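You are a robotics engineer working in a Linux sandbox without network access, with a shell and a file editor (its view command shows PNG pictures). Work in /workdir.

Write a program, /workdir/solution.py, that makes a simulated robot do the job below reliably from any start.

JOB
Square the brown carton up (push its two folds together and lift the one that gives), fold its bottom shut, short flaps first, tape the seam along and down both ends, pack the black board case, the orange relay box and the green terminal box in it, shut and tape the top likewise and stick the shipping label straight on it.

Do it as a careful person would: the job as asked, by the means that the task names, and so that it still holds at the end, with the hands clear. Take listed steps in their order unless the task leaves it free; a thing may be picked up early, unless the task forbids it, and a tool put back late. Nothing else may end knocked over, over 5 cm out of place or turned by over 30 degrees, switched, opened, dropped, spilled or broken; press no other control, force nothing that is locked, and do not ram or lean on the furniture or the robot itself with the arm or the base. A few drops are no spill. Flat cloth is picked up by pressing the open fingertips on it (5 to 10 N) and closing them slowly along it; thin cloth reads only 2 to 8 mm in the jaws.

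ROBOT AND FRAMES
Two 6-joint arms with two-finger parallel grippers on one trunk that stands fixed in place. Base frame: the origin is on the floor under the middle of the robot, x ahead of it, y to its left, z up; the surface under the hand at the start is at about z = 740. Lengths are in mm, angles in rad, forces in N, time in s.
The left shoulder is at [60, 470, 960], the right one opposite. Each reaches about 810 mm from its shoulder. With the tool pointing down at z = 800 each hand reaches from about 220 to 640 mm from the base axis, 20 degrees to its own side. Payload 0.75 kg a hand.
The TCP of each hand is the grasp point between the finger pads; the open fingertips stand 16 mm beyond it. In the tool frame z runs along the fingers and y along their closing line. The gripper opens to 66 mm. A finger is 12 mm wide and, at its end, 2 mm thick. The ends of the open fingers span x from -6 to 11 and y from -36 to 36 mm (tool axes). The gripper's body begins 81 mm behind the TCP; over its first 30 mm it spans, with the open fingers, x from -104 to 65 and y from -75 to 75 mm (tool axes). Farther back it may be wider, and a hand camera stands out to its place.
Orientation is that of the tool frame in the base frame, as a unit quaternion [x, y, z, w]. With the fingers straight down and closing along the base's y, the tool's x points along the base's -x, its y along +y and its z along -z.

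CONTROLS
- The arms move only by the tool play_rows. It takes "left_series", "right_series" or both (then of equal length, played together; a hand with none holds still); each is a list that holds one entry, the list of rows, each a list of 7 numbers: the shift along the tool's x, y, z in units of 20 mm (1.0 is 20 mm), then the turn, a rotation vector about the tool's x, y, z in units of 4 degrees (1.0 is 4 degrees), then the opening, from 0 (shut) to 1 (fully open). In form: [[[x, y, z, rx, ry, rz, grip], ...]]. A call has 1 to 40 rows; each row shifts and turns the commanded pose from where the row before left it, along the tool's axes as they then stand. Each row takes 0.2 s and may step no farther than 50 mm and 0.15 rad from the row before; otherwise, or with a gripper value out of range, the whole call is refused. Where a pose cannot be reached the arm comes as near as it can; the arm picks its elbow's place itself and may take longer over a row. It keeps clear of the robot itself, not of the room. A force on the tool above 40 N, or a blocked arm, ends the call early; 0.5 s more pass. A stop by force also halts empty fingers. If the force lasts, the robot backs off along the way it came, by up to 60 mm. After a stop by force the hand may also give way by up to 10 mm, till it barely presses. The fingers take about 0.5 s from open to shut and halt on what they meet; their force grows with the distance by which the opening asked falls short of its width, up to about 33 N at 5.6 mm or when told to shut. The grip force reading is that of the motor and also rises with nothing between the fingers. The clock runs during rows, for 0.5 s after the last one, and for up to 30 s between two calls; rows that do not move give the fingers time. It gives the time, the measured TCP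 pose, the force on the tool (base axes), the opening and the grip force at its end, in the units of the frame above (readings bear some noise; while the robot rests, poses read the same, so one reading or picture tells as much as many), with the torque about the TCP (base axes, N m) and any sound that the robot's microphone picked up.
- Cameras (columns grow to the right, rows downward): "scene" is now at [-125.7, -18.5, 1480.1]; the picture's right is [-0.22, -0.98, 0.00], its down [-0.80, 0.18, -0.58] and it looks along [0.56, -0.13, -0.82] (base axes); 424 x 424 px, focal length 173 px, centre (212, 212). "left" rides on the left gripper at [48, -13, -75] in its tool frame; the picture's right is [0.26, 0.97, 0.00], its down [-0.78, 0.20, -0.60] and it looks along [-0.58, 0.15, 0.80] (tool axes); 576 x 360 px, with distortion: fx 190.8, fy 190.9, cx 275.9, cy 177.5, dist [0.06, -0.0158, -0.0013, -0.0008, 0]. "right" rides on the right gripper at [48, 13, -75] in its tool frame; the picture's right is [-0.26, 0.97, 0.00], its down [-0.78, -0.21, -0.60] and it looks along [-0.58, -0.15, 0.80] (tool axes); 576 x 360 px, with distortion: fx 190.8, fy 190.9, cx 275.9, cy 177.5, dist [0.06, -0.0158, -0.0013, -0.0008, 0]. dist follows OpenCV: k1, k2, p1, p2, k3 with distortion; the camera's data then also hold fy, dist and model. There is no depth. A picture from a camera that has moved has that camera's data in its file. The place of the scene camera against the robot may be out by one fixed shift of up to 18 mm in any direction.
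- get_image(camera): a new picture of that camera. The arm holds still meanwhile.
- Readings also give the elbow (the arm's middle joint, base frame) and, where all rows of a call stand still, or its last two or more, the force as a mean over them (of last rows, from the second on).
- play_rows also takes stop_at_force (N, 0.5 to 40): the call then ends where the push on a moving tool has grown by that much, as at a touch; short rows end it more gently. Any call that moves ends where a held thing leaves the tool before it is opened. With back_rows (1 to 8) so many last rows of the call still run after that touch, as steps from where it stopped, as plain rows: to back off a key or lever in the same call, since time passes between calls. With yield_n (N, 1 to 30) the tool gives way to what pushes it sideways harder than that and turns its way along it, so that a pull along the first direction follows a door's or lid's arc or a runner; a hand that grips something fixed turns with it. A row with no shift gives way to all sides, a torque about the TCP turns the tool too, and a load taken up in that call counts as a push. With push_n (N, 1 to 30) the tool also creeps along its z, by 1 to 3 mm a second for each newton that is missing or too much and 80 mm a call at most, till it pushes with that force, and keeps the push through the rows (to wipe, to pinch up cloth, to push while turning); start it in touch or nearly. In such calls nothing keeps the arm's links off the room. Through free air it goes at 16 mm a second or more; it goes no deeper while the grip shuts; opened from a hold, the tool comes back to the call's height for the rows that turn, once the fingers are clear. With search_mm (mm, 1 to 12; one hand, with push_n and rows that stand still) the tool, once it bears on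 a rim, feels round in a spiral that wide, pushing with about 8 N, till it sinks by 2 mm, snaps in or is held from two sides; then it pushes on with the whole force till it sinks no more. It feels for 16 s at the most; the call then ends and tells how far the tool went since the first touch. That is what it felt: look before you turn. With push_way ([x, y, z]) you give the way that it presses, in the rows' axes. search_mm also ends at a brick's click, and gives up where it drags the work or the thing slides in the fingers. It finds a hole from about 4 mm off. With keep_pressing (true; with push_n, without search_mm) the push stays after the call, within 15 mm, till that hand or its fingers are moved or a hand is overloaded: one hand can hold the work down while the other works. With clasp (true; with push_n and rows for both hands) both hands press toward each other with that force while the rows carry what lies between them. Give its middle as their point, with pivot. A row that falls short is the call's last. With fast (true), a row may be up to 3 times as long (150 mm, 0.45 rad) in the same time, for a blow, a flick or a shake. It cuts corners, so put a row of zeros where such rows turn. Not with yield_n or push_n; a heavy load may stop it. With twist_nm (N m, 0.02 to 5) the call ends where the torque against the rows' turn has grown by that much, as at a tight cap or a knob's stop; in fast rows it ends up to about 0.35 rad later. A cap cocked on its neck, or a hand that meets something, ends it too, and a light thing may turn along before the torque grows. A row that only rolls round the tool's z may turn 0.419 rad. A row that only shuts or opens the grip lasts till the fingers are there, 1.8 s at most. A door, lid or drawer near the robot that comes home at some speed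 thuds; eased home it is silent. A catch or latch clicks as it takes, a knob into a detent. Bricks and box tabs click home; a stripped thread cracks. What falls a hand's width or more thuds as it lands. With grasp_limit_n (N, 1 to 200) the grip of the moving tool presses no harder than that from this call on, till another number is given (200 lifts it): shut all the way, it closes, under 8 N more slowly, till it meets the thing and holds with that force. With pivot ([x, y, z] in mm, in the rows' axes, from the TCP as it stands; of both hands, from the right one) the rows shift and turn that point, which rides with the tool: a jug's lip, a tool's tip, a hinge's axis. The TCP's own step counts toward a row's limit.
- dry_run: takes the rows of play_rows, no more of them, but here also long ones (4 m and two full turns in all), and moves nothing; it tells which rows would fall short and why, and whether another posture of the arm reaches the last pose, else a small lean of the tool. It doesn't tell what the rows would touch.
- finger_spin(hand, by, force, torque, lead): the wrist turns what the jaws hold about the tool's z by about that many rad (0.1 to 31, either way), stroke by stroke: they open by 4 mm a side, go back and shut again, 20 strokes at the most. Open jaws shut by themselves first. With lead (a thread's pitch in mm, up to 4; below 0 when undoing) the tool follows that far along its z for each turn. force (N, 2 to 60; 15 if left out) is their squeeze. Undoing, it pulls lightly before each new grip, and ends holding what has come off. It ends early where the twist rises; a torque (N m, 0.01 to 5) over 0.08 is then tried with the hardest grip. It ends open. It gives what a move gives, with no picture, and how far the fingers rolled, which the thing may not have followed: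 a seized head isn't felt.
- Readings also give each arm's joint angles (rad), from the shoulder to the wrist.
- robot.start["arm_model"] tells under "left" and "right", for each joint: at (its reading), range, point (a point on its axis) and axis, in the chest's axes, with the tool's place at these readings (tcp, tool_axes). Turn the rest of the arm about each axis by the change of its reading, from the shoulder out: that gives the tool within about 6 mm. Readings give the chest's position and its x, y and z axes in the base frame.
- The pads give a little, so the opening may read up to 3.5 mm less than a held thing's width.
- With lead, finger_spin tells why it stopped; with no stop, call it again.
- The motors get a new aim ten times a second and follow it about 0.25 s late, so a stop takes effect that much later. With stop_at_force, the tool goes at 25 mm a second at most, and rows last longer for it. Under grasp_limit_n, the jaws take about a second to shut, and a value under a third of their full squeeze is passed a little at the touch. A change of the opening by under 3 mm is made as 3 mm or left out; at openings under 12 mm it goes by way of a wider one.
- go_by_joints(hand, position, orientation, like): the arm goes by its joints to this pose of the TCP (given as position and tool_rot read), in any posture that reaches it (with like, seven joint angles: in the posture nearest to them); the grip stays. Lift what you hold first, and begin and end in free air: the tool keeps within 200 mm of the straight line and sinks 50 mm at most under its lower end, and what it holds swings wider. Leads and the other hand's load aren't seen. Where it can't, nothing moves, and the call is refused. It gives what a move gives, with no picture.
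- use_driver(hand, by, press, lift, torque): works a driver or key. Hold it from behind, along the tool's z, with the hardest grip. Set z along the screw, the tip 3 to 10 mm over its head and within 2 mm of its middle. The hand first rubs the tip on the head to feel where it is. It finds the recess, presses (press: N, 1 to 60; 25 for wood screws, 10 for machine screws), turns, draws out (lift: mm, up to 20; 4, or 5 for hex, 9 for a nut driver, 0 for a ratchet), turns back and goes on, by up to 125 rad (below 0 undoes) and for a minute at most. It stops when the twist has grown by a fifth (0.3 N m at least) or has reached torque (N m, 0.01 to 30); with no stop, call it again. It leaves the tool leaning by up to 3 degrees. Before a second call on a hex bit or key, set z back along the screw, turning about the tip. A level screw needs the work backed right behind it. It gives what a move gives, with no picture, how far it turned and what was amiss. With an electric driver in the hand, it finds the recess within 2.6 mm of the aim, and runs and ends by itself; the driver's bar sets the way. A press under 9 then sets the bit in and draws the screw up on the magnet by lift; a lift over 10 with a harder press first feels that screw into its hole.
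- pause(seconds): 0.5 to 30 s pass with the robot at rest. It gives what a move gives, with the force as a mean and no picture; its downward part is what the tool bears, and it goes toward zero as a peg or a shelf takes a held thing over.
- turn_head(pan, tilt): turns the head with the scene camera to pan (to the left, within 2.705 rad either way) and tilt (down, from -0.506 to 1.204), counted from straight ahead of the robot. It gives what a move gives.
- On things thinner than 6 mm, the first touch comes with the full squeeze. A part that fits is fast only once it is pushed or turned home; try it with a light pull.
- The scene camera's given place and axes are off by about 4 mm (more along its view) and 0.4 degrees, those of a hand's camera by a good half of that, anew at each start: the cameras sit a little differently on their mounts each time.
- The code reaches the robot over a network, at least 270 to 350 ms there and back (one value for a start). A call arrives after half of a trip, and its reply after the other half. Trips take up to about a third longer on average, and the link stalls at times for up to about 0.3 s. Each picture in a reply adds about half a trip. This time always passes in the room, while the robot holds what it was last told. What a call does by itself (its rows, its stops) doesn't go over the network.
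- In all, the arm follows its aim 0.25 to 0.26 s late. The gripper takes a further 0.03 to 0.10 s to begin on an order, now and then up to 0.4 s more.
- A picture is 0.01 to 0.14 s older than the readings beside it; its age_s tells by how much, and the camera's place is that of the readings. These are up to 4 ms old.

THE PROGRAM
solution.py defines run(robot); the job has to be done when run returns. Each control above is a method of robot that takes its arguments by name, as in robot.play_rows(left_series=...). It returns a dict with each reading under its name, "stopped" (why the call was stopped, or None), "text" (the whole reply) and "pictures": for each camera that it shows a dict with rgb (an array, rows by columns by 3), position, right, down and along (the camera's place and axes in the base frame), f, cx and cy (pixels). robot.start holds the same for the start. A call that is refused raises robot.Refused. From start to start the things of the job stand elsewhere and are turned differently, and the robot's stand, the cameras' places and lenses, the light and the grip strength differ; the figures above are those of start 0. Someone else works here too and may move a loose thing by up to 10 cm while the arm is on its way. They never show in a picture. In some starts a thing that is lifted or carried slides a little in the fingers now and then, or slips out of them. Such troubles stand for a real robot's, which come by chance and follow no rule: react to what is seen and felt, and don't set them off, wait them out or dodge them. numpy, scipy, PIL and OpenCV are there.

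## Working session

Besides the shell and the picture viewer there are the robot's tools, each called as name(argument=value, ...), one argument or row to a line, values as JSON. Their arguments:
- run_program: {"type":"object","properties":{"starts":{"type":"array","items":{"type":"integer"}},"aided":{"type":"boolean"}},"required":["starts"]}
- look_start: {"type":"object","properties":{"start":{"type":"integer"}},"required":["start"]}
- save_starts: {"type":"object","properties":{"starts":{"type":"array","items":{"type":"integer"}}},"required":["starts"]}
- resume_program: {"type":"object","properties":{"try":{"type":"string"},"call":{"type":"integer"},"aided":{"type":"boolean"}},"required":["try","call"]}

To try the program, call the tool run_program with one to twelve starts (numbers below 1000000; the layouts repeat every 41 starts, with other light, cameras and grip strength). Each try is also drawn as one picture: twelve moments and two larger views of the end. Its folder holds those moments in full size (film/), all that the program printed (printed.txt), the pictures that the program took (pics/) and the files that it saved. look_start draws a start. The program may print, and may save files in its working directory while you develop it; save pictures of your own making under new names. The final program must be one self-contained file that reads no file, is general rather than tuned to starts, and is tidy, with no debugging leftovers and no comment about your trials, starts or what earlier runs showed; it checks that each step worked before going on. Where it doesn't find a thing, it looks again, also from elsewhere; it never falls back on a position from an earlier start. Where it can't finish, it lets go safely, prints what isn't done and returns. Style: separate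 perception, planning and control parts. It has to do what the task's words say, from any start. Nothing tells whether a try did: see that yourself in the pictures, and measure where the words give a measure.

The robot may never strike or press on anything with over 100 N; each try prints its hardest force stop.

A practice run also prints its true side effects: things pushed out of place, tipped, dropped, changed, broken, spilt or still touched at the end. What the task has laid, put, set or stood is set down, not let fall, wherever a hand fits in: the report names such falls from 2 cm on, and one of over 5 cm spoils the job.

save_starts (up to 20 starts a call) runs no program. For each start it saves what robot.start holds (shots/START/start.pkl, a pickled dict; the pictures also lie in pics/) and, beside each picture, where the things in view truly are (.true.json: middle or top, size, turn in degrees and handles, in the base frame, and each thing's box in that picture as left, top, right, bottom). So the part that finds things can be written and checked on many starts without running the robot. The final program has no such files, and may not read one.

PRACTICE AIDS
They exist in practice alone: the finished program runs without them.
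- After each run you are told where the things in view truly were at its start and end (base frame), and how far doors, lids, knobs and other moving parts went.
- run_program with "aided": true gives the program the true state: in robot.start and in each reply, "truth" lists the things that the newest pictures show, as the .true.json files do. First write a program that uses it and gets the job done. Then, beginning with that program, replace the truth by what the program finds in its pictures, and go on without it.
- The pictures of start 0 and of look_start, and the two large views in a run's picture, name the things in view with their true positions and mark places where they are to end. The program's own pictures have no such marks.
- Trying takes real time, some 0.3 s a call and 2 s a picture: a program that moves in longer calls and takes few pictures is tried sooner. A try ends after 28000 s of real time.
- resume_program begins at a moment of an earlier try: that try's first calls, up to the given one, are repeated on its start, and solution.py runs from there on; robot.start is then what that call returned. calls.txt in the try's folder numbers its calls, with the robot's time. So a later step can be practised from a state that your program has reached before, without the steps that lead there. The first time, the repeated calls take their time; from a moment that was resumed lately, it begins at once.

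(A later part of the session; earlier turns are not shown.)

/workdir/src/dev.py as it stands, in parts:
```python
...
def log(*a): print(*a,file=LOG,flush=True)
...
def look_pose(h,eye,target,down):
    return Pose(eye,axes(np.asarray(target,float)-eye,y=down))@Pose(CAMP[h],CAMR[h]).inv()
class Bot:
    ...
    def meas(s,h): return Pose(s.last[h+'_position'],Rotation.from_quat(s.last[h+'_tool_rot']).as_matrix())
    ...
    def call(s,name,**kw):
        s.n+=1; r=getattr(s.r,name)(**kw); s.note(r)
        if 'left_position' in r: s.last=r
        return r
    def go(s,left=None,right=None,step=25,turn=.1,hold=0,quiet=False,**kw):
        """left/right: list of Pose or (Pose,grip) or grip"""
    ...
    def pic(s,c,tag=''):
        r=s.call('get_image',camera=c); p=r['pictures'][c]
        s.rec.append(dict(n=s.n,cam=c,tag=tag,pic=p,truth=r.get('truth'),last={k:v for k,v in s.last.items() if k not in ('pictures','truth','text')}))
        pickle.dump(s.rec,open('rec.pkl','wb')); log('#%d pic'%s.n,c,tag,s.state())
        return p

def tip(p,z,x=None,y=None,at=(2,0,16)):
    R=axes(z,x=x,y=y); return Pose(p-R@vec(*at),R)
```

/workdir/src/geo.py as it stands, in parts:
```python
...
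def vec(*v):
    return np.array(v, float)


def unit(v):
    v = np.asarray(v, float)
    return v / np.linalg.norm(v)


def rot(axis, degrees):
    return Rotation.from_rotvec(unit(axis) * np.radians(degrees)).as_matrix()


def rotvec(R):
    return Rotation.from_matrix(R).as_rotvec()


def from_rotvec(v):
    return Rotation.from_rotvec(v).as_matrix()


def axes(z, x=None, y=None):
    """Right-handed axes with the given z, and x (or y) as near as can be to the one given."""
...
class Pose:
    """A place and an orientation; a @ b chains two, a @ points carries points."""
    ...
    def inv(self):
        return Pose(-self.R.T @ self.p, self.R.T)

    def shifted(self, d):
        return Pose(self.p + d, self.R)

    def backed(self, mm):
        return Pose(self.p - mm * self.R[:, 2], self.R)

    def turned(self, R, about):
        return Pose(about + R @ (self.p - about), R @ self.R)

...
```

View /workdir/v/a.png

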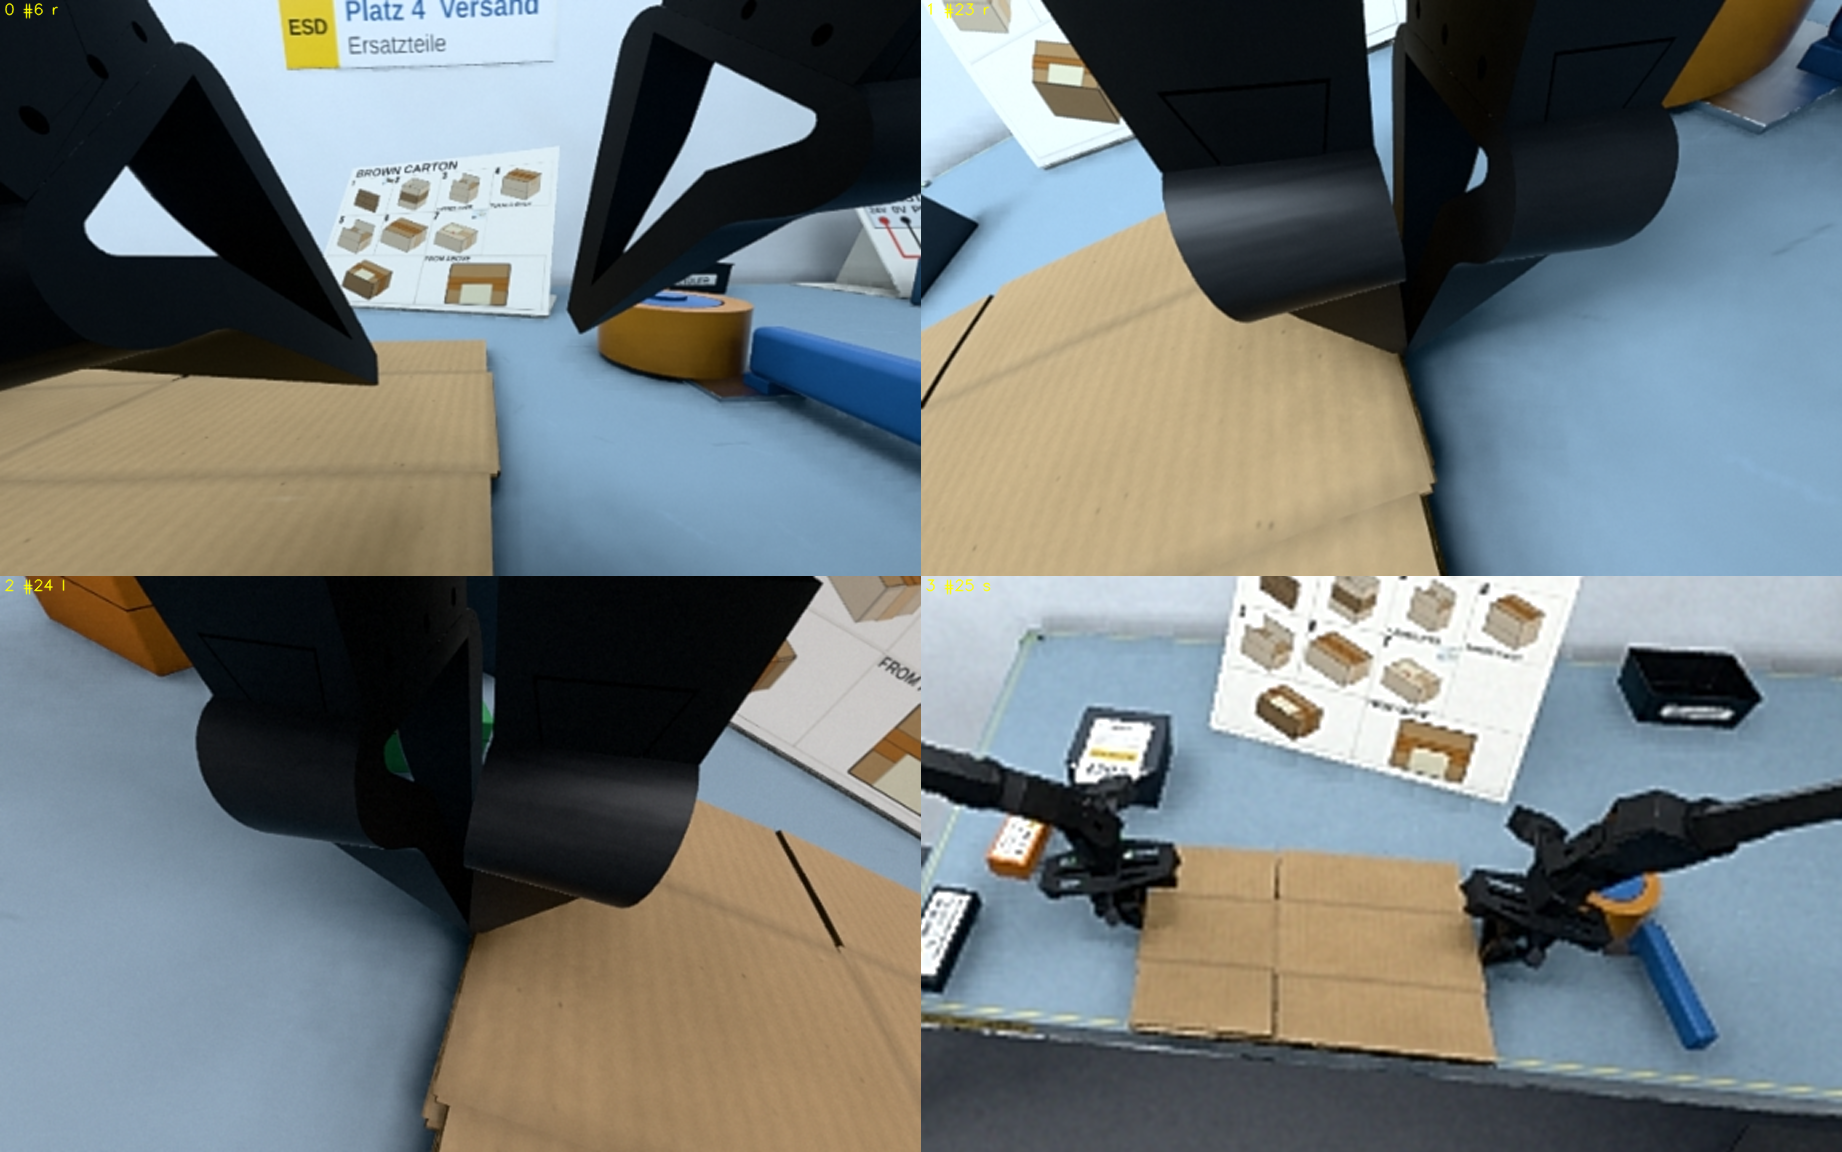

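```bash
cd /workdir; cat > exp/e6.py <<'E'
def run(robot):
    b=Bot(robot)
    try: log(os.getcwd(), os.listdir('/workdir')[:5], len(open('/workdir/runs/009_start7/rec.pkl','rb').read()))
    except Exception as e: log(e)
    C=Pose([352,-2,740],rot(Z,-90))
    def L(s,z,til=35): v=C.R[:,1]; return tip(C@vec(s,0,z),rot(v,-til)@-Z,x=-v)
    def Rr(s,z,til=35): v=C.R[:,1]; return tip(C@vec(s,0,z),rot(v,til)@-Z,x=-v)
    k=370*(1-np.cos(np.arcsin(70/370)))/2
    b.cmd['left']=L(-110+k+38*.7,92); b.cmd['right']=Rr(260-k-38,28)
    b.go(left=L(-88,40),right=Rr(222,60),step=8,hold=1)
    b.go(left=L(-92,4),right=Rr(212,100),step=8,hold=1)
    for th,off in ((50,20),(60,18),(70,15),(80,12),(90,12),(100,12)):
        a=np.radians(th)
        b.go(right=Rr(110+150*np.cos(a)-off,150*np.sin(a)+5),left=L(-100,0,45),step=8,hold=1)
    b.pic('scene'); b.pic('left'); b.pic('right')
    for th in (90,80,70,60,50,40):
        a=np.radians(th)
        b.go(right=Rr(110+150*np.cos(a),150*np.sin(a)+5),step=8,hold=1)
    b.go(right=Rr(270,130),step=10,hold=5)
    b.pic('scene')
    b.call('pause',seconds=10); b.pic('scene')
E
./mk exp/e6.py
```

```text
19:11:07
```

resume_program(
  try="009_start7",
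  call=45,
  aided=true,
)

```text
start 7: the program ran to its end; ended at 142 s after 21 calls; force stops 0; side effects: sp carton is still touched; picture: runs/010_start7/film.png
truly, at the start (base frame, mm): brown carton middle [399.0, -81.0, 742.0], turned -76.0 degrees; black board case middle [317.0, 337.0, 753.0], turned 176.0 degrees; brown carton inside top [358.0, -91.0, 818.0], turned -76.0 degrees; orange relay box middle [457.0, 278.0, 757.0], turned -7.0 degrees; green terminal box middle [439.0, 171.0, 755.0], turned 124.0 degrees; shipping label middle [572.0, 174.0, 815.0], turned -93.0 degrees; label feeder middle [598.0, 173.0, 777.0], turned -93.0 degrees; brown carton left bottom flap middle [310.0, -67.0, 748.0], turned to 0.0 degrees (shut 90.0, open 0.0); brown carton front bottom flap middle [315.0, -102.0, 742.0], turned to 0.0 degrees (shut 90.0, open 0.0); brown carton left wall middle [390.0, -47.0, 748.0], turned to 2.0 degrees (shut 90.0, open 0.0); brown carton back bottom flap middle [351.0, -247.0, 751.0], turned to 0.0 degrees (shut 90.0, open 0.0); brown carton left top flap middle [470.0, -27.0, 748.0], turned to 0.0 degrees (shut 90.0, open 0.0); brown carton back wall middle [435.0, -227.0, 751.0], turned to 178.0 degrees (shut 90.0, open 0.0); brown carton front top flap middle [483.0, -60.0, 742.0], turned to 0.0 degrees (shut 90.0, open 0.0); brown carton back top flap middle [519.0, -206.0, 751.0], turned to 0.0 degrees (shut 90.0, open 0.0)
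truly, at the end (base frame, mm): brown carton middle [353.0, -9.0, 742.0], turned -91.0 degrees; black board case middle [317.0, 337.0, 753.0], turned 176.0 degrees; brown carton inside top [311.0, -8.0, 818.0], turned -91.0 degrees; orange relay box middle [457.0, 278.0, 757.0], turned -7.0 degrees; green terminal box middle [439.0, 171.0, 755.0], turned 124.0 degrees; shipping label middle [572.0, 174.0, 815.0], turned -93.0 degrees; brown carton left wall middle [354.0, 34.0, 778.0], turned to 25.7 degrees (shut 90.0, open 0.0); brown carton left top flap middle [436.0, 32.0, 778.0], turned to 0.0 degrees (shut 90.0, open 0.0); brown carton left bottom flap middle [271.0, 36.0, 778.0], turned to 0.0 degrees (shut 90.0, open 0.0); brown carton right wall middle [349.0, -188.0, 775.0], turned to 25.7 degrees (shut 90.0, open 0.0); brown carton front bottom flap middle [266.0, -8.0, 742.0], turned to 0.1 degrees (shut 90.0, open 0.0); brown carton back wall middle [350.0, -144.0, 811.0], turned to 154.3 degrees (shut 90.0, open 0.0); brown carton right bottom flap middle [267.0, -186.0, 775.0], turned to 0.8 degrees (shut 90.0, open 0.0); brown carton back bottom flap middle [264.0, -143.0, 811.0], turned to 0.0 degrees (shut 90.0, open 0.0); brown carton back top flap middle [437.0, -146.0, 811.0], turned to 0.0 degrees (shut 90.0, open 0.0); blue tape gun middle [416.0, -430.0, 769.0], turned 6.0 degrees
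truly, parts that move: brown carton left bottom flap turns from 90 (shut) to 0 (open) degrees: 0 at the start, 0 to 0 on the way, 0 at the end; brown carton front bottom flap turns from 90 (shut) to 0 (open) degrees: 0 at the start, 0 to 0.1 on the way, 0.1 at the end; brown carton left wall turns from 90 (shut) to 0 (open) degrees: 2 at the start, 2 to 75.1 on the way, 25.7 at the end; brown carton back bottom flap turns from 90 (shut) to 0 (open) degrees: 0 at the start, 0 to 0 on the way, 0 at the end; brown carton left top flap turns from 90 (shut) to 0 (open) degrees: 0 at the start, 0 to 0 on the way, 0 at the end; brown carton back wall turns from 90 (shut) to 0 (open) degrees: 178 at the start, 104.9 to 178 on the way, 154.3 at the end; brown carton front top flap turns from 90 (shut) to 0 (open) degrees: 0 at the start, 0 to 0.4 on the way, 0.3 at the end; brown carton back top flap turns from 90 (shut) to 0 (open) degrees: 0 at the start, 0 to 0 on the way, 0 at the end
```

```bash
cd /workdir; ./lg | cut -c1-250; python3 v/show.py last 3 .9
```

```text
19:13:56
runs/010_start7
/workdir/runs/010_start7 ['src', 'shots', 'solution.py', 'v', 'mk'] 4762768
#1 L(379 119 794) e(25 24 1)4 F(3 16 6) R(353 -257 800) e(-1 -24 -13)3 F(-1 -15 -4)  LW=28.4 |carton [370, 2, 760] y-93 t10 |gun [416, -430, 769] y6 t0 
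#2 L(372 117 757) e(18 18 0)3 F(2 11 4) R(354 -241 843) e(-0 -18 -10)2 F(-1 -10 -2)  LW=37.0 |carton [365, -2, 742] y-91 t0 
#3 L(361 111 756) e(7 2 4)2 F(1 4 4) R(349 -206 864) e(-5 -8 -9)1 F(-2 -4 -3)  LW=58.6 |carton [356, -10, 742] y-90 t0 
#4 L(360 111 756) e(6 1 4)1 F(0 2 4) R(347 -186 875) e(-7 -8 -13)2 F(1 -2 -6)  LW=67.5 |carton [354, -10, 742] y-91 t0 
#5 L(360 110 755) e(6 1 4)1 F(1 4 4) R(347 -164 889) e(-7 -7 -10)1 F(-1 -3 -3)  LW=75.1 |carton [354, -11, 745] y-91 t1 
#6 L(360 110 755) e(6 1 4)1 F(1 2 3) R(347 -142 901) e(-7 -7 -5)1 F(-6 -7 1)  LW=74.7 |carton [353, -10, 761] y-91 t10 
#7 L(360 110 755) e(6 1 4)1 F(1 2 5) R(348 -116 903) e(-6 -7 -5)1 F(-6 -6 2)  LW=64.0 |carton [352, -2, 788] y-92 t25 
#8 L(360 112 755) e(6 3 4)3 F(-1 6 3) R(362 -102 905) e(8 -19 -1)2 F(-8 -20 10)  LW=64.3 |carton [357, 4, 797] y-89 t30 
#9 pic scene   LW=64.3
#10 pic left   LW=64.3 |carton [358, 4, 797] y-89 t30
#11 pic right   LW=64.3 RW=64.3
#12 R(348 -123 897) e(-6 -2 -12)1 F(8 6 -4)  LW=57.3 RW=57.3 |carton [353, -1, 785] y-92 t23 
#13 R(347 -149 895) e(-7 -2 -11)1 F(10 6 -4)  LW=43.9 RW=43.9 |carton [352, -1, 785] y-92 t23 
#14 R(347 -174 889) e(-7 -1 -10)1 F(8 5 -5)  LW=43.4 RW=43.4 |carton [353, -4, 777] y-91 t19 
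#15 R(348 -198 878) e(-6 -2 -10)1 F(7 5 -5)  LW=43.4 RW=43.4 |carton [353, -6, 767] y-91 t13 
#16 R(346 -218 868) e(-8 -1 -5)1 F(5 2 -2)  LW=43.4 RW=43.4 |carton [352, -8, 755] y-91 t7 
#17 R(348 -236 855) e(-6 -0 1)1 F(1 0 4)  LW=42.6 RW=42.6 |carton [353, -9, 744] y-91 t1 
#18 R(348 -281 877) e(-6 -0 -6)1 F(7 3 -5)  LW=25.7 RW=25.7 |carton [353, -9, 742] y-91 t0 
#19 pic scene   LW=25.7 RW=25.7
#21 pic scene   LW=25.7 RW=25.7
runs/010_start7 5
```

View /workdir/v/a.png

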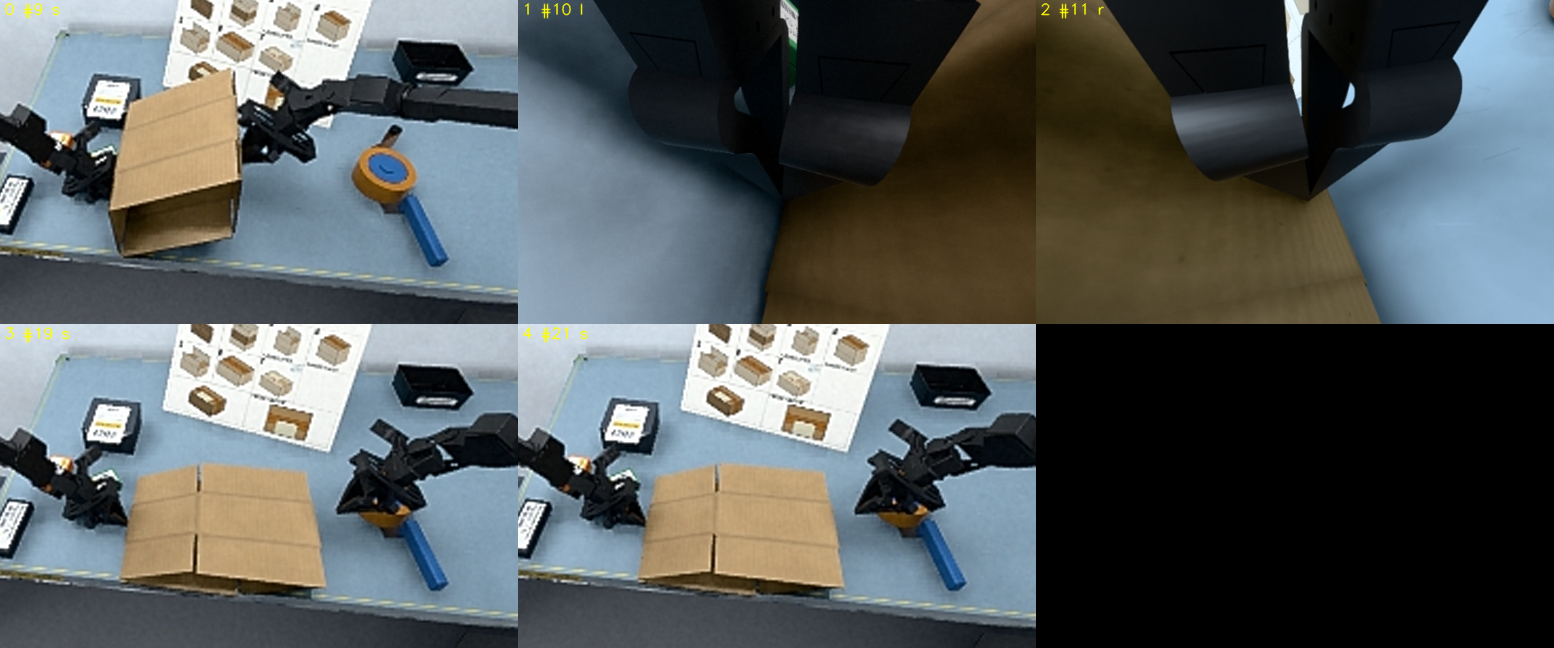

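```bash
cd /workdir; cat > exp/e7.py <<'E'
def run(robot):
    b=Bot(robot)
    b.pic('scene')
    if 'blue tape gun' not in b.T: b.go(right=Pose([330,-440,950],axes(-Z,x=-X))); b.pic('right')
    t=b.T['blue tape gun']; log(t); G=Pose(t['centre'],rot(Z,t['yaw']))
    b.go(left=look_pose('left',vec(330,-60,1000),vec(360,-430,950),Z),step=40)
    for gx,til in ((-60,0),):
        R=G.R@rot(Y,-til)@axes(-Z,x=-X)
        P=Pose(G@vec(gx,-16.6,0),R)
        b.go(right=[P.backed(120),(P.backed(40),.7)],step=40); b.pic('right')
        b.go(right=P,step=10,hold=1); b.pic('right')
        b.go(right=0.,hold=3); log(b.last['right_finger_force']); b.pic('right')
        for dz in (15,40,150):
            b.go(right=P.shifted(dz*Z),step=10,hold=2); log(b.last['right_ft_torque'],b.T['blue tape gun'])
        b.pic('right'); b.pic('left'); b.call('pause',seconds=10); b.pic('scene')
        b.go(right=P.shifted(250*Z),step=30)
        Q=Pose([330,-330,1050],axes(Y,x=Z))
        b.go(right=Q,hold=2); log(b.last['right_ft_torque'],b.T['blue tape gun']); b.pic('right'); b.pic('left'); b.pic('scene')
E
./mk exp/e7.py
```

```text
19:15:02
```

run_program(
  starts=[7],
  aided=true,
)

```text
start 7: the program ran to its end; ended at 44 s after 22 calls; force stops 0; side effects: sp gun is still touched; picture: runs/011_start7/film.png
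truly, at the start (base frame, mm): brown carton middle [399.0, -81.0, 742.0], turned -76.0 degrees; black board case middle [317.0, 337.0, 753.0], turned 176.0 degrees; brown carton inside top [358.0, -91.0, 818.0], turned -76.0 degrees; orange relay box middle [457.0, 278.0, 757.0], turned -7.0 degrees; green terminal box middle [439.0, 171.0, 755.0], turned 124.0 degrees; shipping label middle [572.0, 174.0, 815.0], turned -93.0 degrees; label feeder middle [598.0, 173.0, 777.0], turned -93.0 degrees; brown carton left bottom flap middle [310.0, -67.0, 748.0], turned to 0.0 degrees (shut 90.0, open 0.0); brown carton front bottom flap middle [315.0, -102.0, 742.0], turned to 0.0 degrees (shut 90.0, open 0.0); brown carton left wall middle [390.0, -47.0, 748.0], turned to 2.0 degrees (shut 90.0, open 0.0); brown carton back bottom flap middle [351.0, -247.0, 751.0], turned to 0.0 degrees (shut 90.0, open 0.0); brown carton left top flap middle [470.0, -27.0, 748.0], turned to 0.0 degrees (shut 90.0, open 0.0); brown carton back wall middle [435.0, -227.0, 751.0], turned to 178.0 degrees (shut 90.0, open 0.0); brown carton front top flap middle [483.0, -60.0, 742.0], turned to 0.0 degrees (shut 90.0, open 0.0); brown carton back top flap middle [519.0, -206.0, 751.0], turned to 0.0 degrees (shut 90.0, open 0.0)
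truly, at the end (base frame, mm): black board case middle [317.0, 337.0, 753.0], turned 176.0 degrees; brown carton inside top [358.0, -91.0, 818.0], turned -76.0 degrees; orange relay box middle [457.0, 278.0, 757.0], turned -7.0 degrees; green terminal box middle [439.0, 171.0, 755.0], turned 124.0 degrees; shipping label middle [572.0, 174.0, 815.0], turned -93.0 degrees; blue tape gun middle [343.0, -281.0, 994.0], turned 93.0 degrees; brown carton front bottom flap middle [315.0, -102.0, 742.0], turned to 0.0 degrees (shut 90.0, open 0.0); brown carton left bottom flap middle [310.0, -67.0, 748.0], turned to 0.0 degrees (shut 90.0, open 0.0); brown carton back bottom flap middle [351.0, -247.0, 751.0], turned to 0.0 degrees (shut 90.0, open 0.0); brown carton left wall middle [390.0, -47.0, 748.0], turned to 2.0 degrees (shut 90.0, open 0.0); brown carton back wall middle [435.0, -227.0, 751.0], turned to 178.0 degrees (shut 90.0, open 0.0); brown carton left top flap middle [470.0, -27.0, 748.0], turned to 0.0 degrees (shut 90.0, open 0.0); brown carton back top flap middle [519.0, -206.0, 751.0], turned to 0.0 degrees (shut 90.0, open 0.0); carton leaflet middle [746.0, -168.0, 873.0], turned -106.0 degrees
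truly, parts that move: brown carton left bottom flap turns from 90 (shut) to 0 (open) degrees: 0 at the start, 0 to 0 on the way, 0 at the end; brown carton front bottom flap turns from 90 (shut) to 0 (open) degrees: 0 at the start, 0 to 0 on the way, 0 at the end; brown carton left wall turns from 90 (shut) to 0 (open) degrees: 2 at the start, 2 to 2 on the way, 2 at the end; brown carton back bottom flap turns from 90 (shut) to 0 (open) degrees: 0 at the start, 0 to 0 on the way, 0 at the end; brown carton left top flap turns from 90 (shut) to 0 (open) degrees: 0 at the start, 0 to 0 on the way, 0 at the end; brown carton back wall turns from 90 (shut) to 0 (open) degrees: 178 at the start, 178 to 178 on the way, 178 at the end; brown carton front top flap turns from 90 (shut) to 0 (open) degrees: 0 at the start, 0 to 0 on the way, 0 at the end; brown carton back top flap turns from 90 (shut) to 0 (open) degrees: 0 at the start, 0 to 0 on the way, 0 at the end
```

```bash
cd /workdir; ./lg | cut -c1-250; python3 v/show.py last 3 1 -9:
```

```text
19:16:15
runs/011_start7
#1 pic scene   LW=2.0 |carton [399, -81, 742] y-76 t0
#2 R(331 -438 950) e(1 2 0)1 F(2 0 3)  LW=2.0 |gun [416, -430, 769] y6 t0 
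#3 pic right   LW=2.0
{'name': 'blue tape gun', 'centre': [416.0, -430.0, 769.0], 'size': [307.0, 125.0, 58.0], 'yaw': 6.0, 'tilt': 0, 'foot_top_z': [740.0, 798.0], 'handles': [[325.0, -456.0, 769.0]]}
#4 L(338 -145 980) e(0 3 -3)1 F(-8 14 -2)  LW=2.0 
#5 R(360 -449 812) e(2 4 3)1 F(1 0 3) g45.9  LW=2.0 
#6 pic right   LW=2.0
#7 R(361 -448 772) e(3 4 2)1 F(1 0 5) g45.9  LW=2.0 
#8 pic right   LW=2.0
#9 R(361 -449 771) e(3 4 2)1 F(3 -0 7) g22.1  LW=2.0 |gun [416, -427, 769] y4 t0 
25.0
#10 pic right   LW=2.0
#11 R(355 -449 778) e(-3 4 -6)1 F(4 -0 -10) g21.8  LW=2.0 |gun [410, -426, 774] y6 t2 
[-0.16, -0.4, -0.06] {'name': 'blue tape gun', 'centre': [410.0, -426.0, 774.0], 'size': [307.0, 125.0, 58.0], 'yaw': 6.0, 'tilt': 2, 'foot_top_z': [739.0, 809.0], 'handles': [[319.0, -452.0, 777.0]]}
#12 R(350 -449 800) e(-8 4 -9)2 F(1 -0 -12) g21.8  LW=2.0 |gun [405, -425, 789] y7 t8 
[-0.08, -0.1, -0.07] {'name': 'blue tape gun', 'centre': [405.0, -425.0, 789.0], 'size': [307.0, 125.0, 58.0], 'yaw': 7.0, 'tilt': 8, 'foot_top_z': [739.0, 840.0], 'handles': [[315.0, -453.0, 802.0]]}
#13 R(353 -450 908) e(-5 3 -11)2 F(2 0 -10) g21.6  LW=2.0 |gun [397, -427, 862] y7 t43 
[-0.02, -0.04, -0.02] {'name': 'blue tape gun', 'centre': [397.0, -427.0, 862.0], 'size': [307.0, 125.0, 58.0], 'yaw': 7.0, 'tilt': 43, 'foot_top_z': [735.0, 988.0], 'handles': [[331.0, -453.0, 925.0]]}
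#14 pic right   LW=2.0
#15 pic left   LW=2.0
#17 pic scene   LW=2.0 |gun [398, -428, 863] y7 t44
#18 R(356 -451 1006) e(-2 2 -12)2 F(3 0 -9) g21.6  LW=2.0 |gun [390, -430, 948] y7 t58 
#19 R(331 -330 1045) e(1 -0 -5)2 F(9 -3 -9) g21.6  LW=2.0 |gun [343, -281, 994] y93 t134 
[-0.16, 0.07, 0.33] {'name': 'blue tape gun', 'centre': [343.0, -281.0, 994.0], 'size': [307.0, 125.0, 58.0], 'yaw': 93.0, 'tilt': 134, 'foot_top_z': [862.0, 1126.0], 'handles': [[329.0, -346.0, 1061.0]]}
#20 pic right   LW=2.0
#21 pic left   LW=2.0
#22 pic scene   LW=2.0
runs/011_start7 11
```

View /workdir/v/a.png

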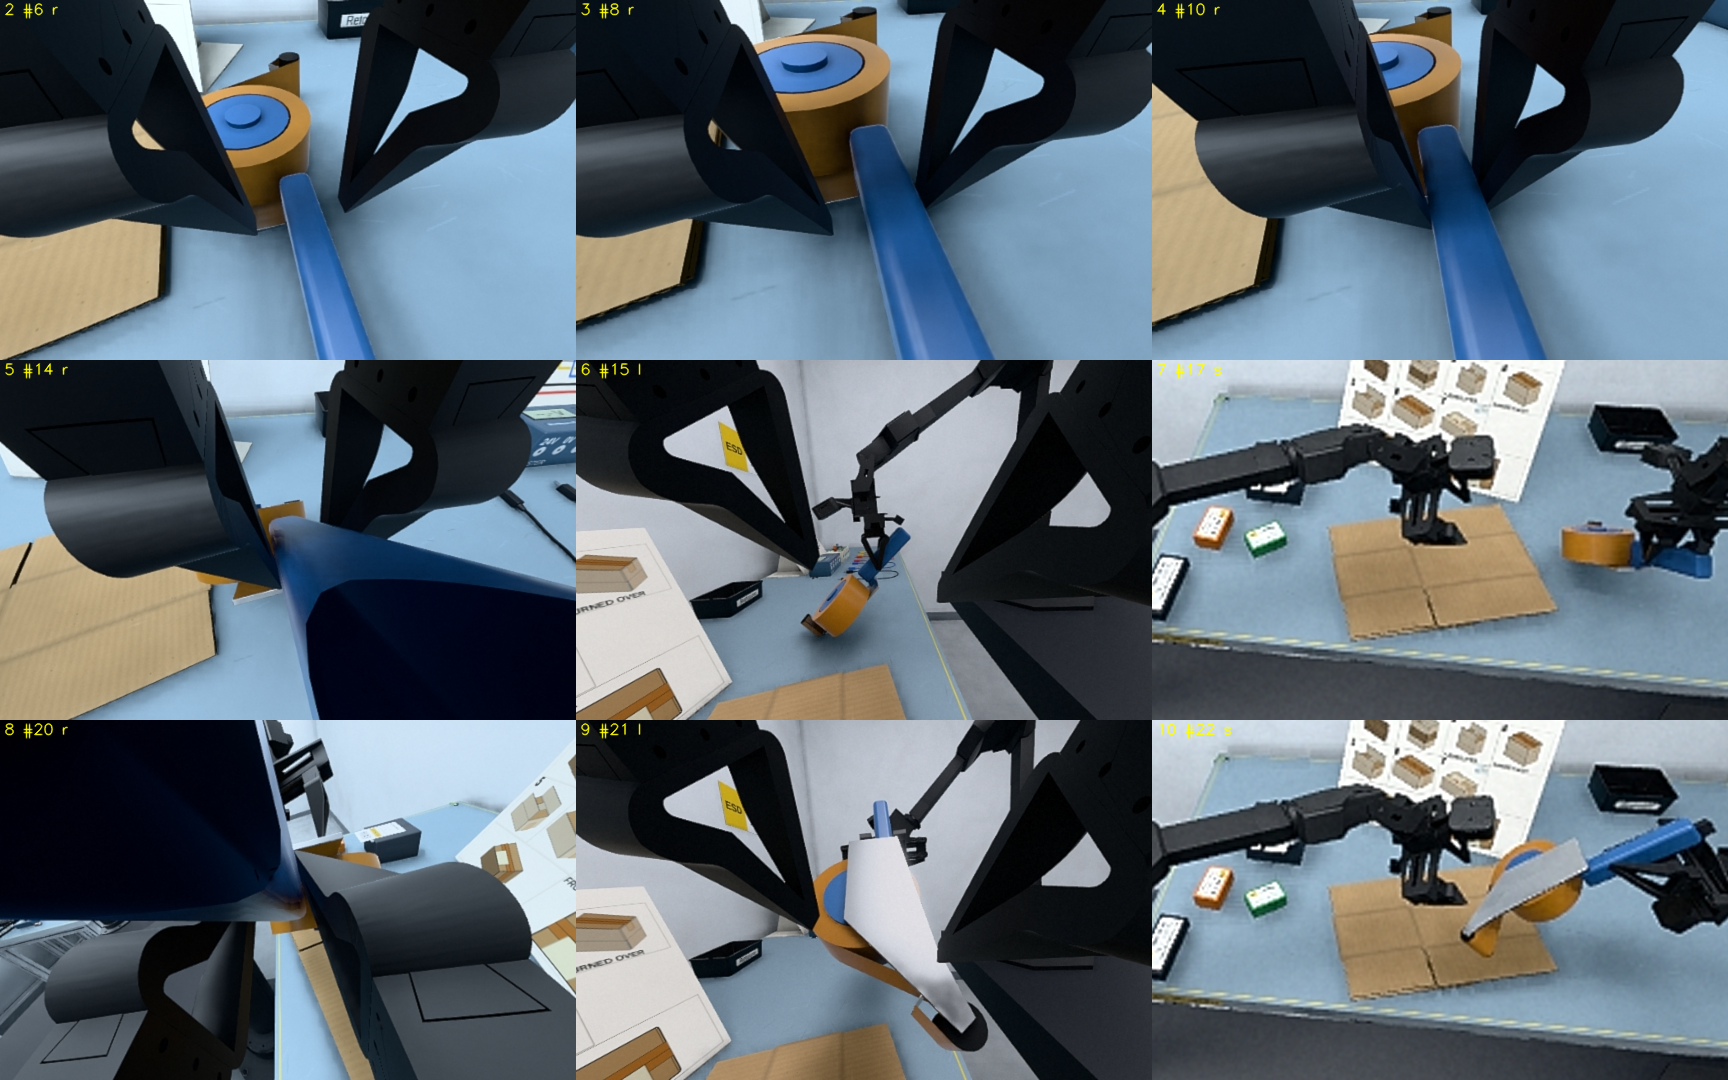

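```bash
cd /workdir; cat >> src/dev.py <<'E'
def gun_true(b,guess):
    from scipy.optimize import least_squares
    t=b.T['blue tape gun']; c=vec(*t['centre']); h=vec(*t['handles'][0])-c
    def f(w):
        R=from_rotvec(w)@guess
        return np.r_[R@vec(-93.7,-16.4,0)-h,(np.degrees(np.arccos(np.clip(R[2,2],-1,1)))-t['tilt'])*1.5,w*.3]
    return Pose(c,from_rotvec(least_squares(f,np.zeros(3)).x)@guess)
E
cat > exp/e8.py <<'E'
ROLLER=vec(141,-50,0)
def run(robot):
    b=Bot(robot)
    b.go(right=Pose([330,-440,950],axes(-Z,x=-X))); b.pic('right')
    t=b.T['blue tape gun']; G=Pose(t['centre'],rot(Z,t['yaw']))
    C=Pose([399,-81,740],rot(Z,-76))
    b.go(left=[(tip(C@vec(-60,-70,60),rot(C.R[:,1],-45)@-Z,x=-X),0),tip(C@vec(-60,-70,0),rot(C.R[:,1],-45)@-Z,x=-X)],step=30)
    R=G.R@axes(-Z,x=-X)
    P=Pose(G@vec(-46,-19,-12),R)
    b.go(right=[P.backed(120),(P.backed(60),.55)],step=40,quiet=True)
    b.go(right=P,step=10,hold=1)
    b.go(right=0.,hold=3); log(b.last['right_finger_force']); b.pic('right')
    for dz in (15,30,50):
        b.go(right=P.shifted(dz*Z),step=6,hold=2)
    H=b.meas('right').inv()@gun_true(b,G.R); log('in hand',H.p,np.degrees(rotvec(H.R@axes(-Z,x=-X).T)))
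    H=Pose(P.inv()@G.p,P.R.T@G.R)
    def at(p,d,lam):
        Rg=rot(np.cross(Z,d),lam)@axes(np.cross(-Z,-d),x=-Z)
        return Pose(p-Rg@ROLLER,Rg)@H.inv()
    d=unit(vec(-1,-.3,0))
    mid=P.shifted(60*Z); mid=mid.turned(rot(G.R[:,0],90),mid.p).shifted(50*Z)
    b.go(right=mid,step=10); b.pic('scene')
    s0=C@vec(110,80,11+12)
    b.go(right=at(s0+70*Z,d,45),step=20,hold=1); b.pic('scene'); b.pic('left'); b.pic('right')
    Hn=b.meas('right').inv()@gun_true(b,(b.cmd['right']@H).R); log('in hand',Hn.p,np.degrees(rotvec(Hn.R@H.R.T))); H=Hn
    def roller(): log('   roller',gun_true(b,(b.cmd['right']@H).R)@ROLLER,'T',b.last['right_ft_torque'])
    for z in (25,10,0,-6): b.go(right=at(s0+z*Z,d,45),step=6,hold=1); roller()
    b.pic('left')
    for s in (20,50,90,130):
        b.go(right=at(s0-6*Z+s*d,d,45),step=8,hold=1); roller()
    b.pic('left'); b.pic('scene')
    for z in (15,40): b.go(right=at(s0+z*Z+140*d,d,45),step=6,hold=1); roller()
    b.pic('left')
    for lam in (20,0,-20): b.go(right=at(s0+30*Z+150*d,d,lam),step=10,hold=1); roller(); b.pic('left')
    b.go(right=at(s0+50*Z+190*d,d,-20),step=10,hold=1); roller(); b.pic('left'); b.pic('scene')
E
./mk exp/e8.py
```

```text
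19:17:40
```

run_program(
  starts=[7],
  aided=true,
)

```text
start 7: the program ran to its end; ended at 62 s after 39 calls; force stops 0; side effects: sp carton left bottom is still touched; sp gun is still touched; picture: runs/012_start7/film.png
truly, at the start (base frame, mm): brown carton middle [399.0, -81.0, 742.0], turned -76.0 degrees; black board case middle [317.0, 337.0, 753.0], turned 176.0 degrees; brown carton inside top [358.0, -91.0, 818.0], turned -76.0 degrees; orange relay box middle [457.0, 278.0, 757.0], turned -7.0 degrees; green terminal box middle [439.0, 171.0, 755.0], turned 124.0 degrees; shipping label middle [572.0, 174.0, 815.0], turned -93.0 degrees; label feeder middle [598.0, 173.0, 777.0], turned -93.0 degrees; brown carton left bottom flap middle [310.0, -67.0, 748.0], turned to 0.0 degrees (shut 90.0, open 0.0); brown carton front bottom flap middle [315.0, -102.0, 742.0], turned to 0.0 degrees (shut 90.0, open 0.0); brown carton left wall middle [390.0, -47.0, 748.0], turned to 2.0 degrees (shut 90.0, open 0.0); brown carton back bottom flap middle [351.0, -247.0, 751.0], turned to 0.0 degrees (shut 90.0, open 0.0); brown carton left top flap middle [470.0, -27.0, 748.0], turned to 0.0 degrees (shut 90.0, open 0.0); brown carton back wall middle [435.0, -227.0, 751.0], turned to 178.0 degrees (shut 90.0, open 0.0); brown carton front top flap middle [483.0, -60.0, 742.0], turned to 0.0 degrees (shut 90.0, open 0.0); brown carton back top flap middle [519.0, -206.0, 751.0], turned to 0.0 degrees (shut 90.0, open 0.0)
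truly, at the end (base frame, mm): black board case middle [317.0, 337.0, 753.0], turned 176.0 degrees; brown carton inside top [362.0, -99.0, 818.0], turned -75.0 degrees; orange relay box middle [457.0, 278.0, 757.0], turned -7.0 degrees; green terminal box middle [439.0, 171.0, 755.0], turned 124.0 degrees; shipping label middle [572.0, 174.0, 815.0], turned -93.0 degrees; brown carton left bottom flap middle [314.0, -75.0, 748.0], turned to 0.3 degrees (shut 90.0, open 0.0); blue tape gun middle [414.0, -198.0, 913.0], turned -163.0 degrees; brown carton left wall middle [394.0, -54.0, 748.0], turned to 2.0 degrees (shut 90.0, open 0.0); brown carton front bottom flap middle [320.0, -110.0, 742.0], turned to 0.0 degrees (shut 90.0, open 0.0); brown carton left top flap middle [474.0, -33.0, 748.0], turned to 0.0 degrees (shut 90.0, open 0.0); brown carton front top flap middle [487.0, -66.0, 742.0], turned to 0.0 degrees (shut 90.0, open 0.0); brown carton back wall middle [441.0, -233.0, 751.0], turned to 178.0 degrees (shut 90.0, open 0.0); brown carton back bottom flap middle [358.0, -255.0, 751.0], turned to 0.0 degrees (shut 90.0, open 0.0); brown carton back top flap middle [525.0, -211.0, 751.0], turned to 0.5 degrees (shut 90.0, open 0.0); label feeder middle [598.0, 173.0, 777.0], turned -93.0 degrees; carton leaflet middle [746.0, -168.0, 873.0], turned -106.0 degrees
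truly, parts that move: brown carton left bottom flap turns from 90 (shut) to 0 (open) degrees: 0 at the start, 0 to 0.3 on the way, 0.3 at the end; brown carton front bottom flap turns from 90 (shut) to 0 (open) degrees: 0 at the start, 0 to 0 on the way, 0 at the end; brown carton left wall turns from 90 (shut) to 0 (open) degrees: 2 at the start, 2 to 2 on the way, 2 at the end; brown carton back bottom flap turns from 90 (shut) to 0 (open) degrees: 0 at the start, 0 to 0 on the way, 0 at the end; brown carton left top flap turns from 90 (shut) to 0 (open) degrees: 0 at the start, 0 to 0 on the way, 0 at the end; brown carton back wall turns from 90 (shut) to 0 (open) degrees: 178 at the start, 178 to 178 on the way, 178 at the end; brown carton front top flap turns from 90 (shut) to 0 (open) degrees: 0 at the start, 0 to 0 on the way, 0 at the end; brown carton back top flap turns from 90 (shut) to 0 (open) degrees: 0 at the start, 0 to 0.5 on the way, 0.5 at the end
```

```bash
cd /workdir; ./lg | cut -c1-250 | grep -v ' pic '; python3 v/show.py last 4 .82 2:
```

```text
19:19:17
runs/012_start7
#1 R(331 -438 949) e(1 2 -1)1 F(4 0 3)  LW=2.0 |carton [399, -81, 742] y-76 t0 |gun [416, -430, 769] y6 t0 
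#3 L(321 -31 764) e(5 -3 12)1 F(-4 9 14)  LW=2.0 |carton [402, -86, 742] y-75 t0 
#5 R(373 -450 759) e(1 4 2)1 F(-1 -1 5) g36.1  LW=2.0 |carton [402, -87, 742] y-75 t0 
#6 R(373 -450 759) e(1 4 2)1 F(-2 -1 7) g21.8  LW=2.0 |carton [403, -87, 742] y-75 t0 |gun [416, -428, 769] y5 t0 
25.5
#8 R(370 -450 765) e(-2 4 -7)1 F(7 -1 -11) g21.8  LW=2.0 |gun [414, -427, 773] y6 t2 
#9 R(369 -449 779) e(-3 4 -8)1 F(5 -0 -10) g21.6  LW=2.0 |gun [413, -426, 783] y6 t7 
#10 R(366 -450 798) e(-7 4 -9)2 F(1 0 -11) g21.6  LW=2.0 |gun [410, -426, 796] y6 t13 
in hand [-46.8  19.    0.8] [ 3.4 11.3 -0.8]
#11 R(371 -448 864) e(-1 5 -3)3 F(-6 3 1) g21.6  LW=2.0 |carton [403, -88, 742] y-75 t0 |gun [414, -428, 877] y31 t85 
#13 R(391 -189 975) e(-3 -0 -12)3 F(-0 -0 -11) g21.6  LW=2.0 |gun [427, -162, 947] y52 t103 
in hand [-48.2  13.4  14.7] [ 7.1 23.8  0.1]
#17 R(396 -192 939) e(-0 0 -9)3 F(9 2 -12) g21.6  LW=2.0 |gun [438, -188, 911] y17 t90 
   roller [ 492.7 -171.3  772.7] T [0.13, 0.31, 0.23]
#18 R(396 -192 934) e(-0 1 1)2 F(0 -1 1) g21.6  LW=2.0 |gun [439, -188, 907] y17 t90 
   roller [ 496.7 -170.6  770.1] T [-0.29, 0.3, -0.05]
#19 R(396 -191 926) e(0 1 3)1 F(0 -0 3) g21.6  LW=2.0 |gun [439, -187, 901] y17 t90 
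   roller [ 499.8 -168.1  765.6] T [-0.32, 0.07, -0.06]
#20 R(397 -191 923) e(0 1 6)1 F(-1 -2 4) g21.6  LW=2.0 |gun [440, -186, 899] y17 t90 
   roller [ 504.9 -165.2  765.8] T [-0.23, -0.16, -0.06]
#22 R(379 -196 915) e(1 2 -2)1 F(8 3 -6) g21.6  LW=2.0 |gun [423, -191, 894] y17 t90 
   roller [ 496.4 -167.8  765.7] T [-0.22, -0.35, -0.02]
#23 R(349 -205 916) e(1 2 -1)1 F(7 2 -7) g21.6  LW=2.0 |gun [393, -200, 895] y18 t90 
   roller [ 465.8 -177.6  766.2] T [-0.26, -0.32, -0.01]
#24 R(311 -216 916) e(1 2 -1)1 F(6 2 -8) g21.6  LW=2.0 |gun [355, -211, 895] y18 t90 
   roller [ 427.7 -187.7  766.4] T [-0.28, -0.22, 0.02]
#25 R(273 -228 916) e(1 2 -1)1 F(6 2 -8) g21.6  LW=2.0 |gun [317, -223, 895] y18 t91 
   roller [ 388.9 -198.7  766.1] T [-0.26, -0.21, 0.02]
#28 R(262 -232 936) e(-0 1 -2)2 F(6 2 -14) g21.6  LW=2.0 |gun [305, -228, 909] y18 t92 
   roller [ 363.8 -206.4  773.1] T [0.25, 0.24, 0.03]
#29 R(258 -233 959) e(-4 0 -5)3 F(1 1 -15) g21.6  LW=2.0 |gun [301, -229, 931] y18 t92 
   roller [ 358.9 -207.4  794.8] T [0.25, 0.28, 0.03]
#31 R(324 -216 982) e(-3 -3 -3)1 F(-7 -1 -4) g21.6  LW=2.0 |gun [356, -218, 938] y16 t91 
   roller [ 358.6 -214.7  788.5] T [0.0, 0.1, -0.17]
#33 R(390 -196 981) e(-2 -3 -3)1 F(-9 -2 -3) g21.6  LW=2.0 |gun [407, -202, 928] y4 t90 
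   roller [ 359.8 -213.1  786.5] T [-0.03, -0.03, -0.31]
#35 R(451 -178 956) e(-2 -2 -4)0 F(-10 -2 -2) g21.6  LW=2.0 |gun [452, -188, 901] y-163 t89 
   roller [ 363.6 -212.6  782.8] T [0.04, -0.1, -0.25]
#37 R(414 -188 968) e(-0 -1 -12)2 F(12 4 -9) g21.6  LW=2.0 |gun [414, -198, 913] y-163 t89 
   roller [ 321.2 -219.3  797.6] T [0.17, 0.11, 0.07]
runs/012_start7 15
```

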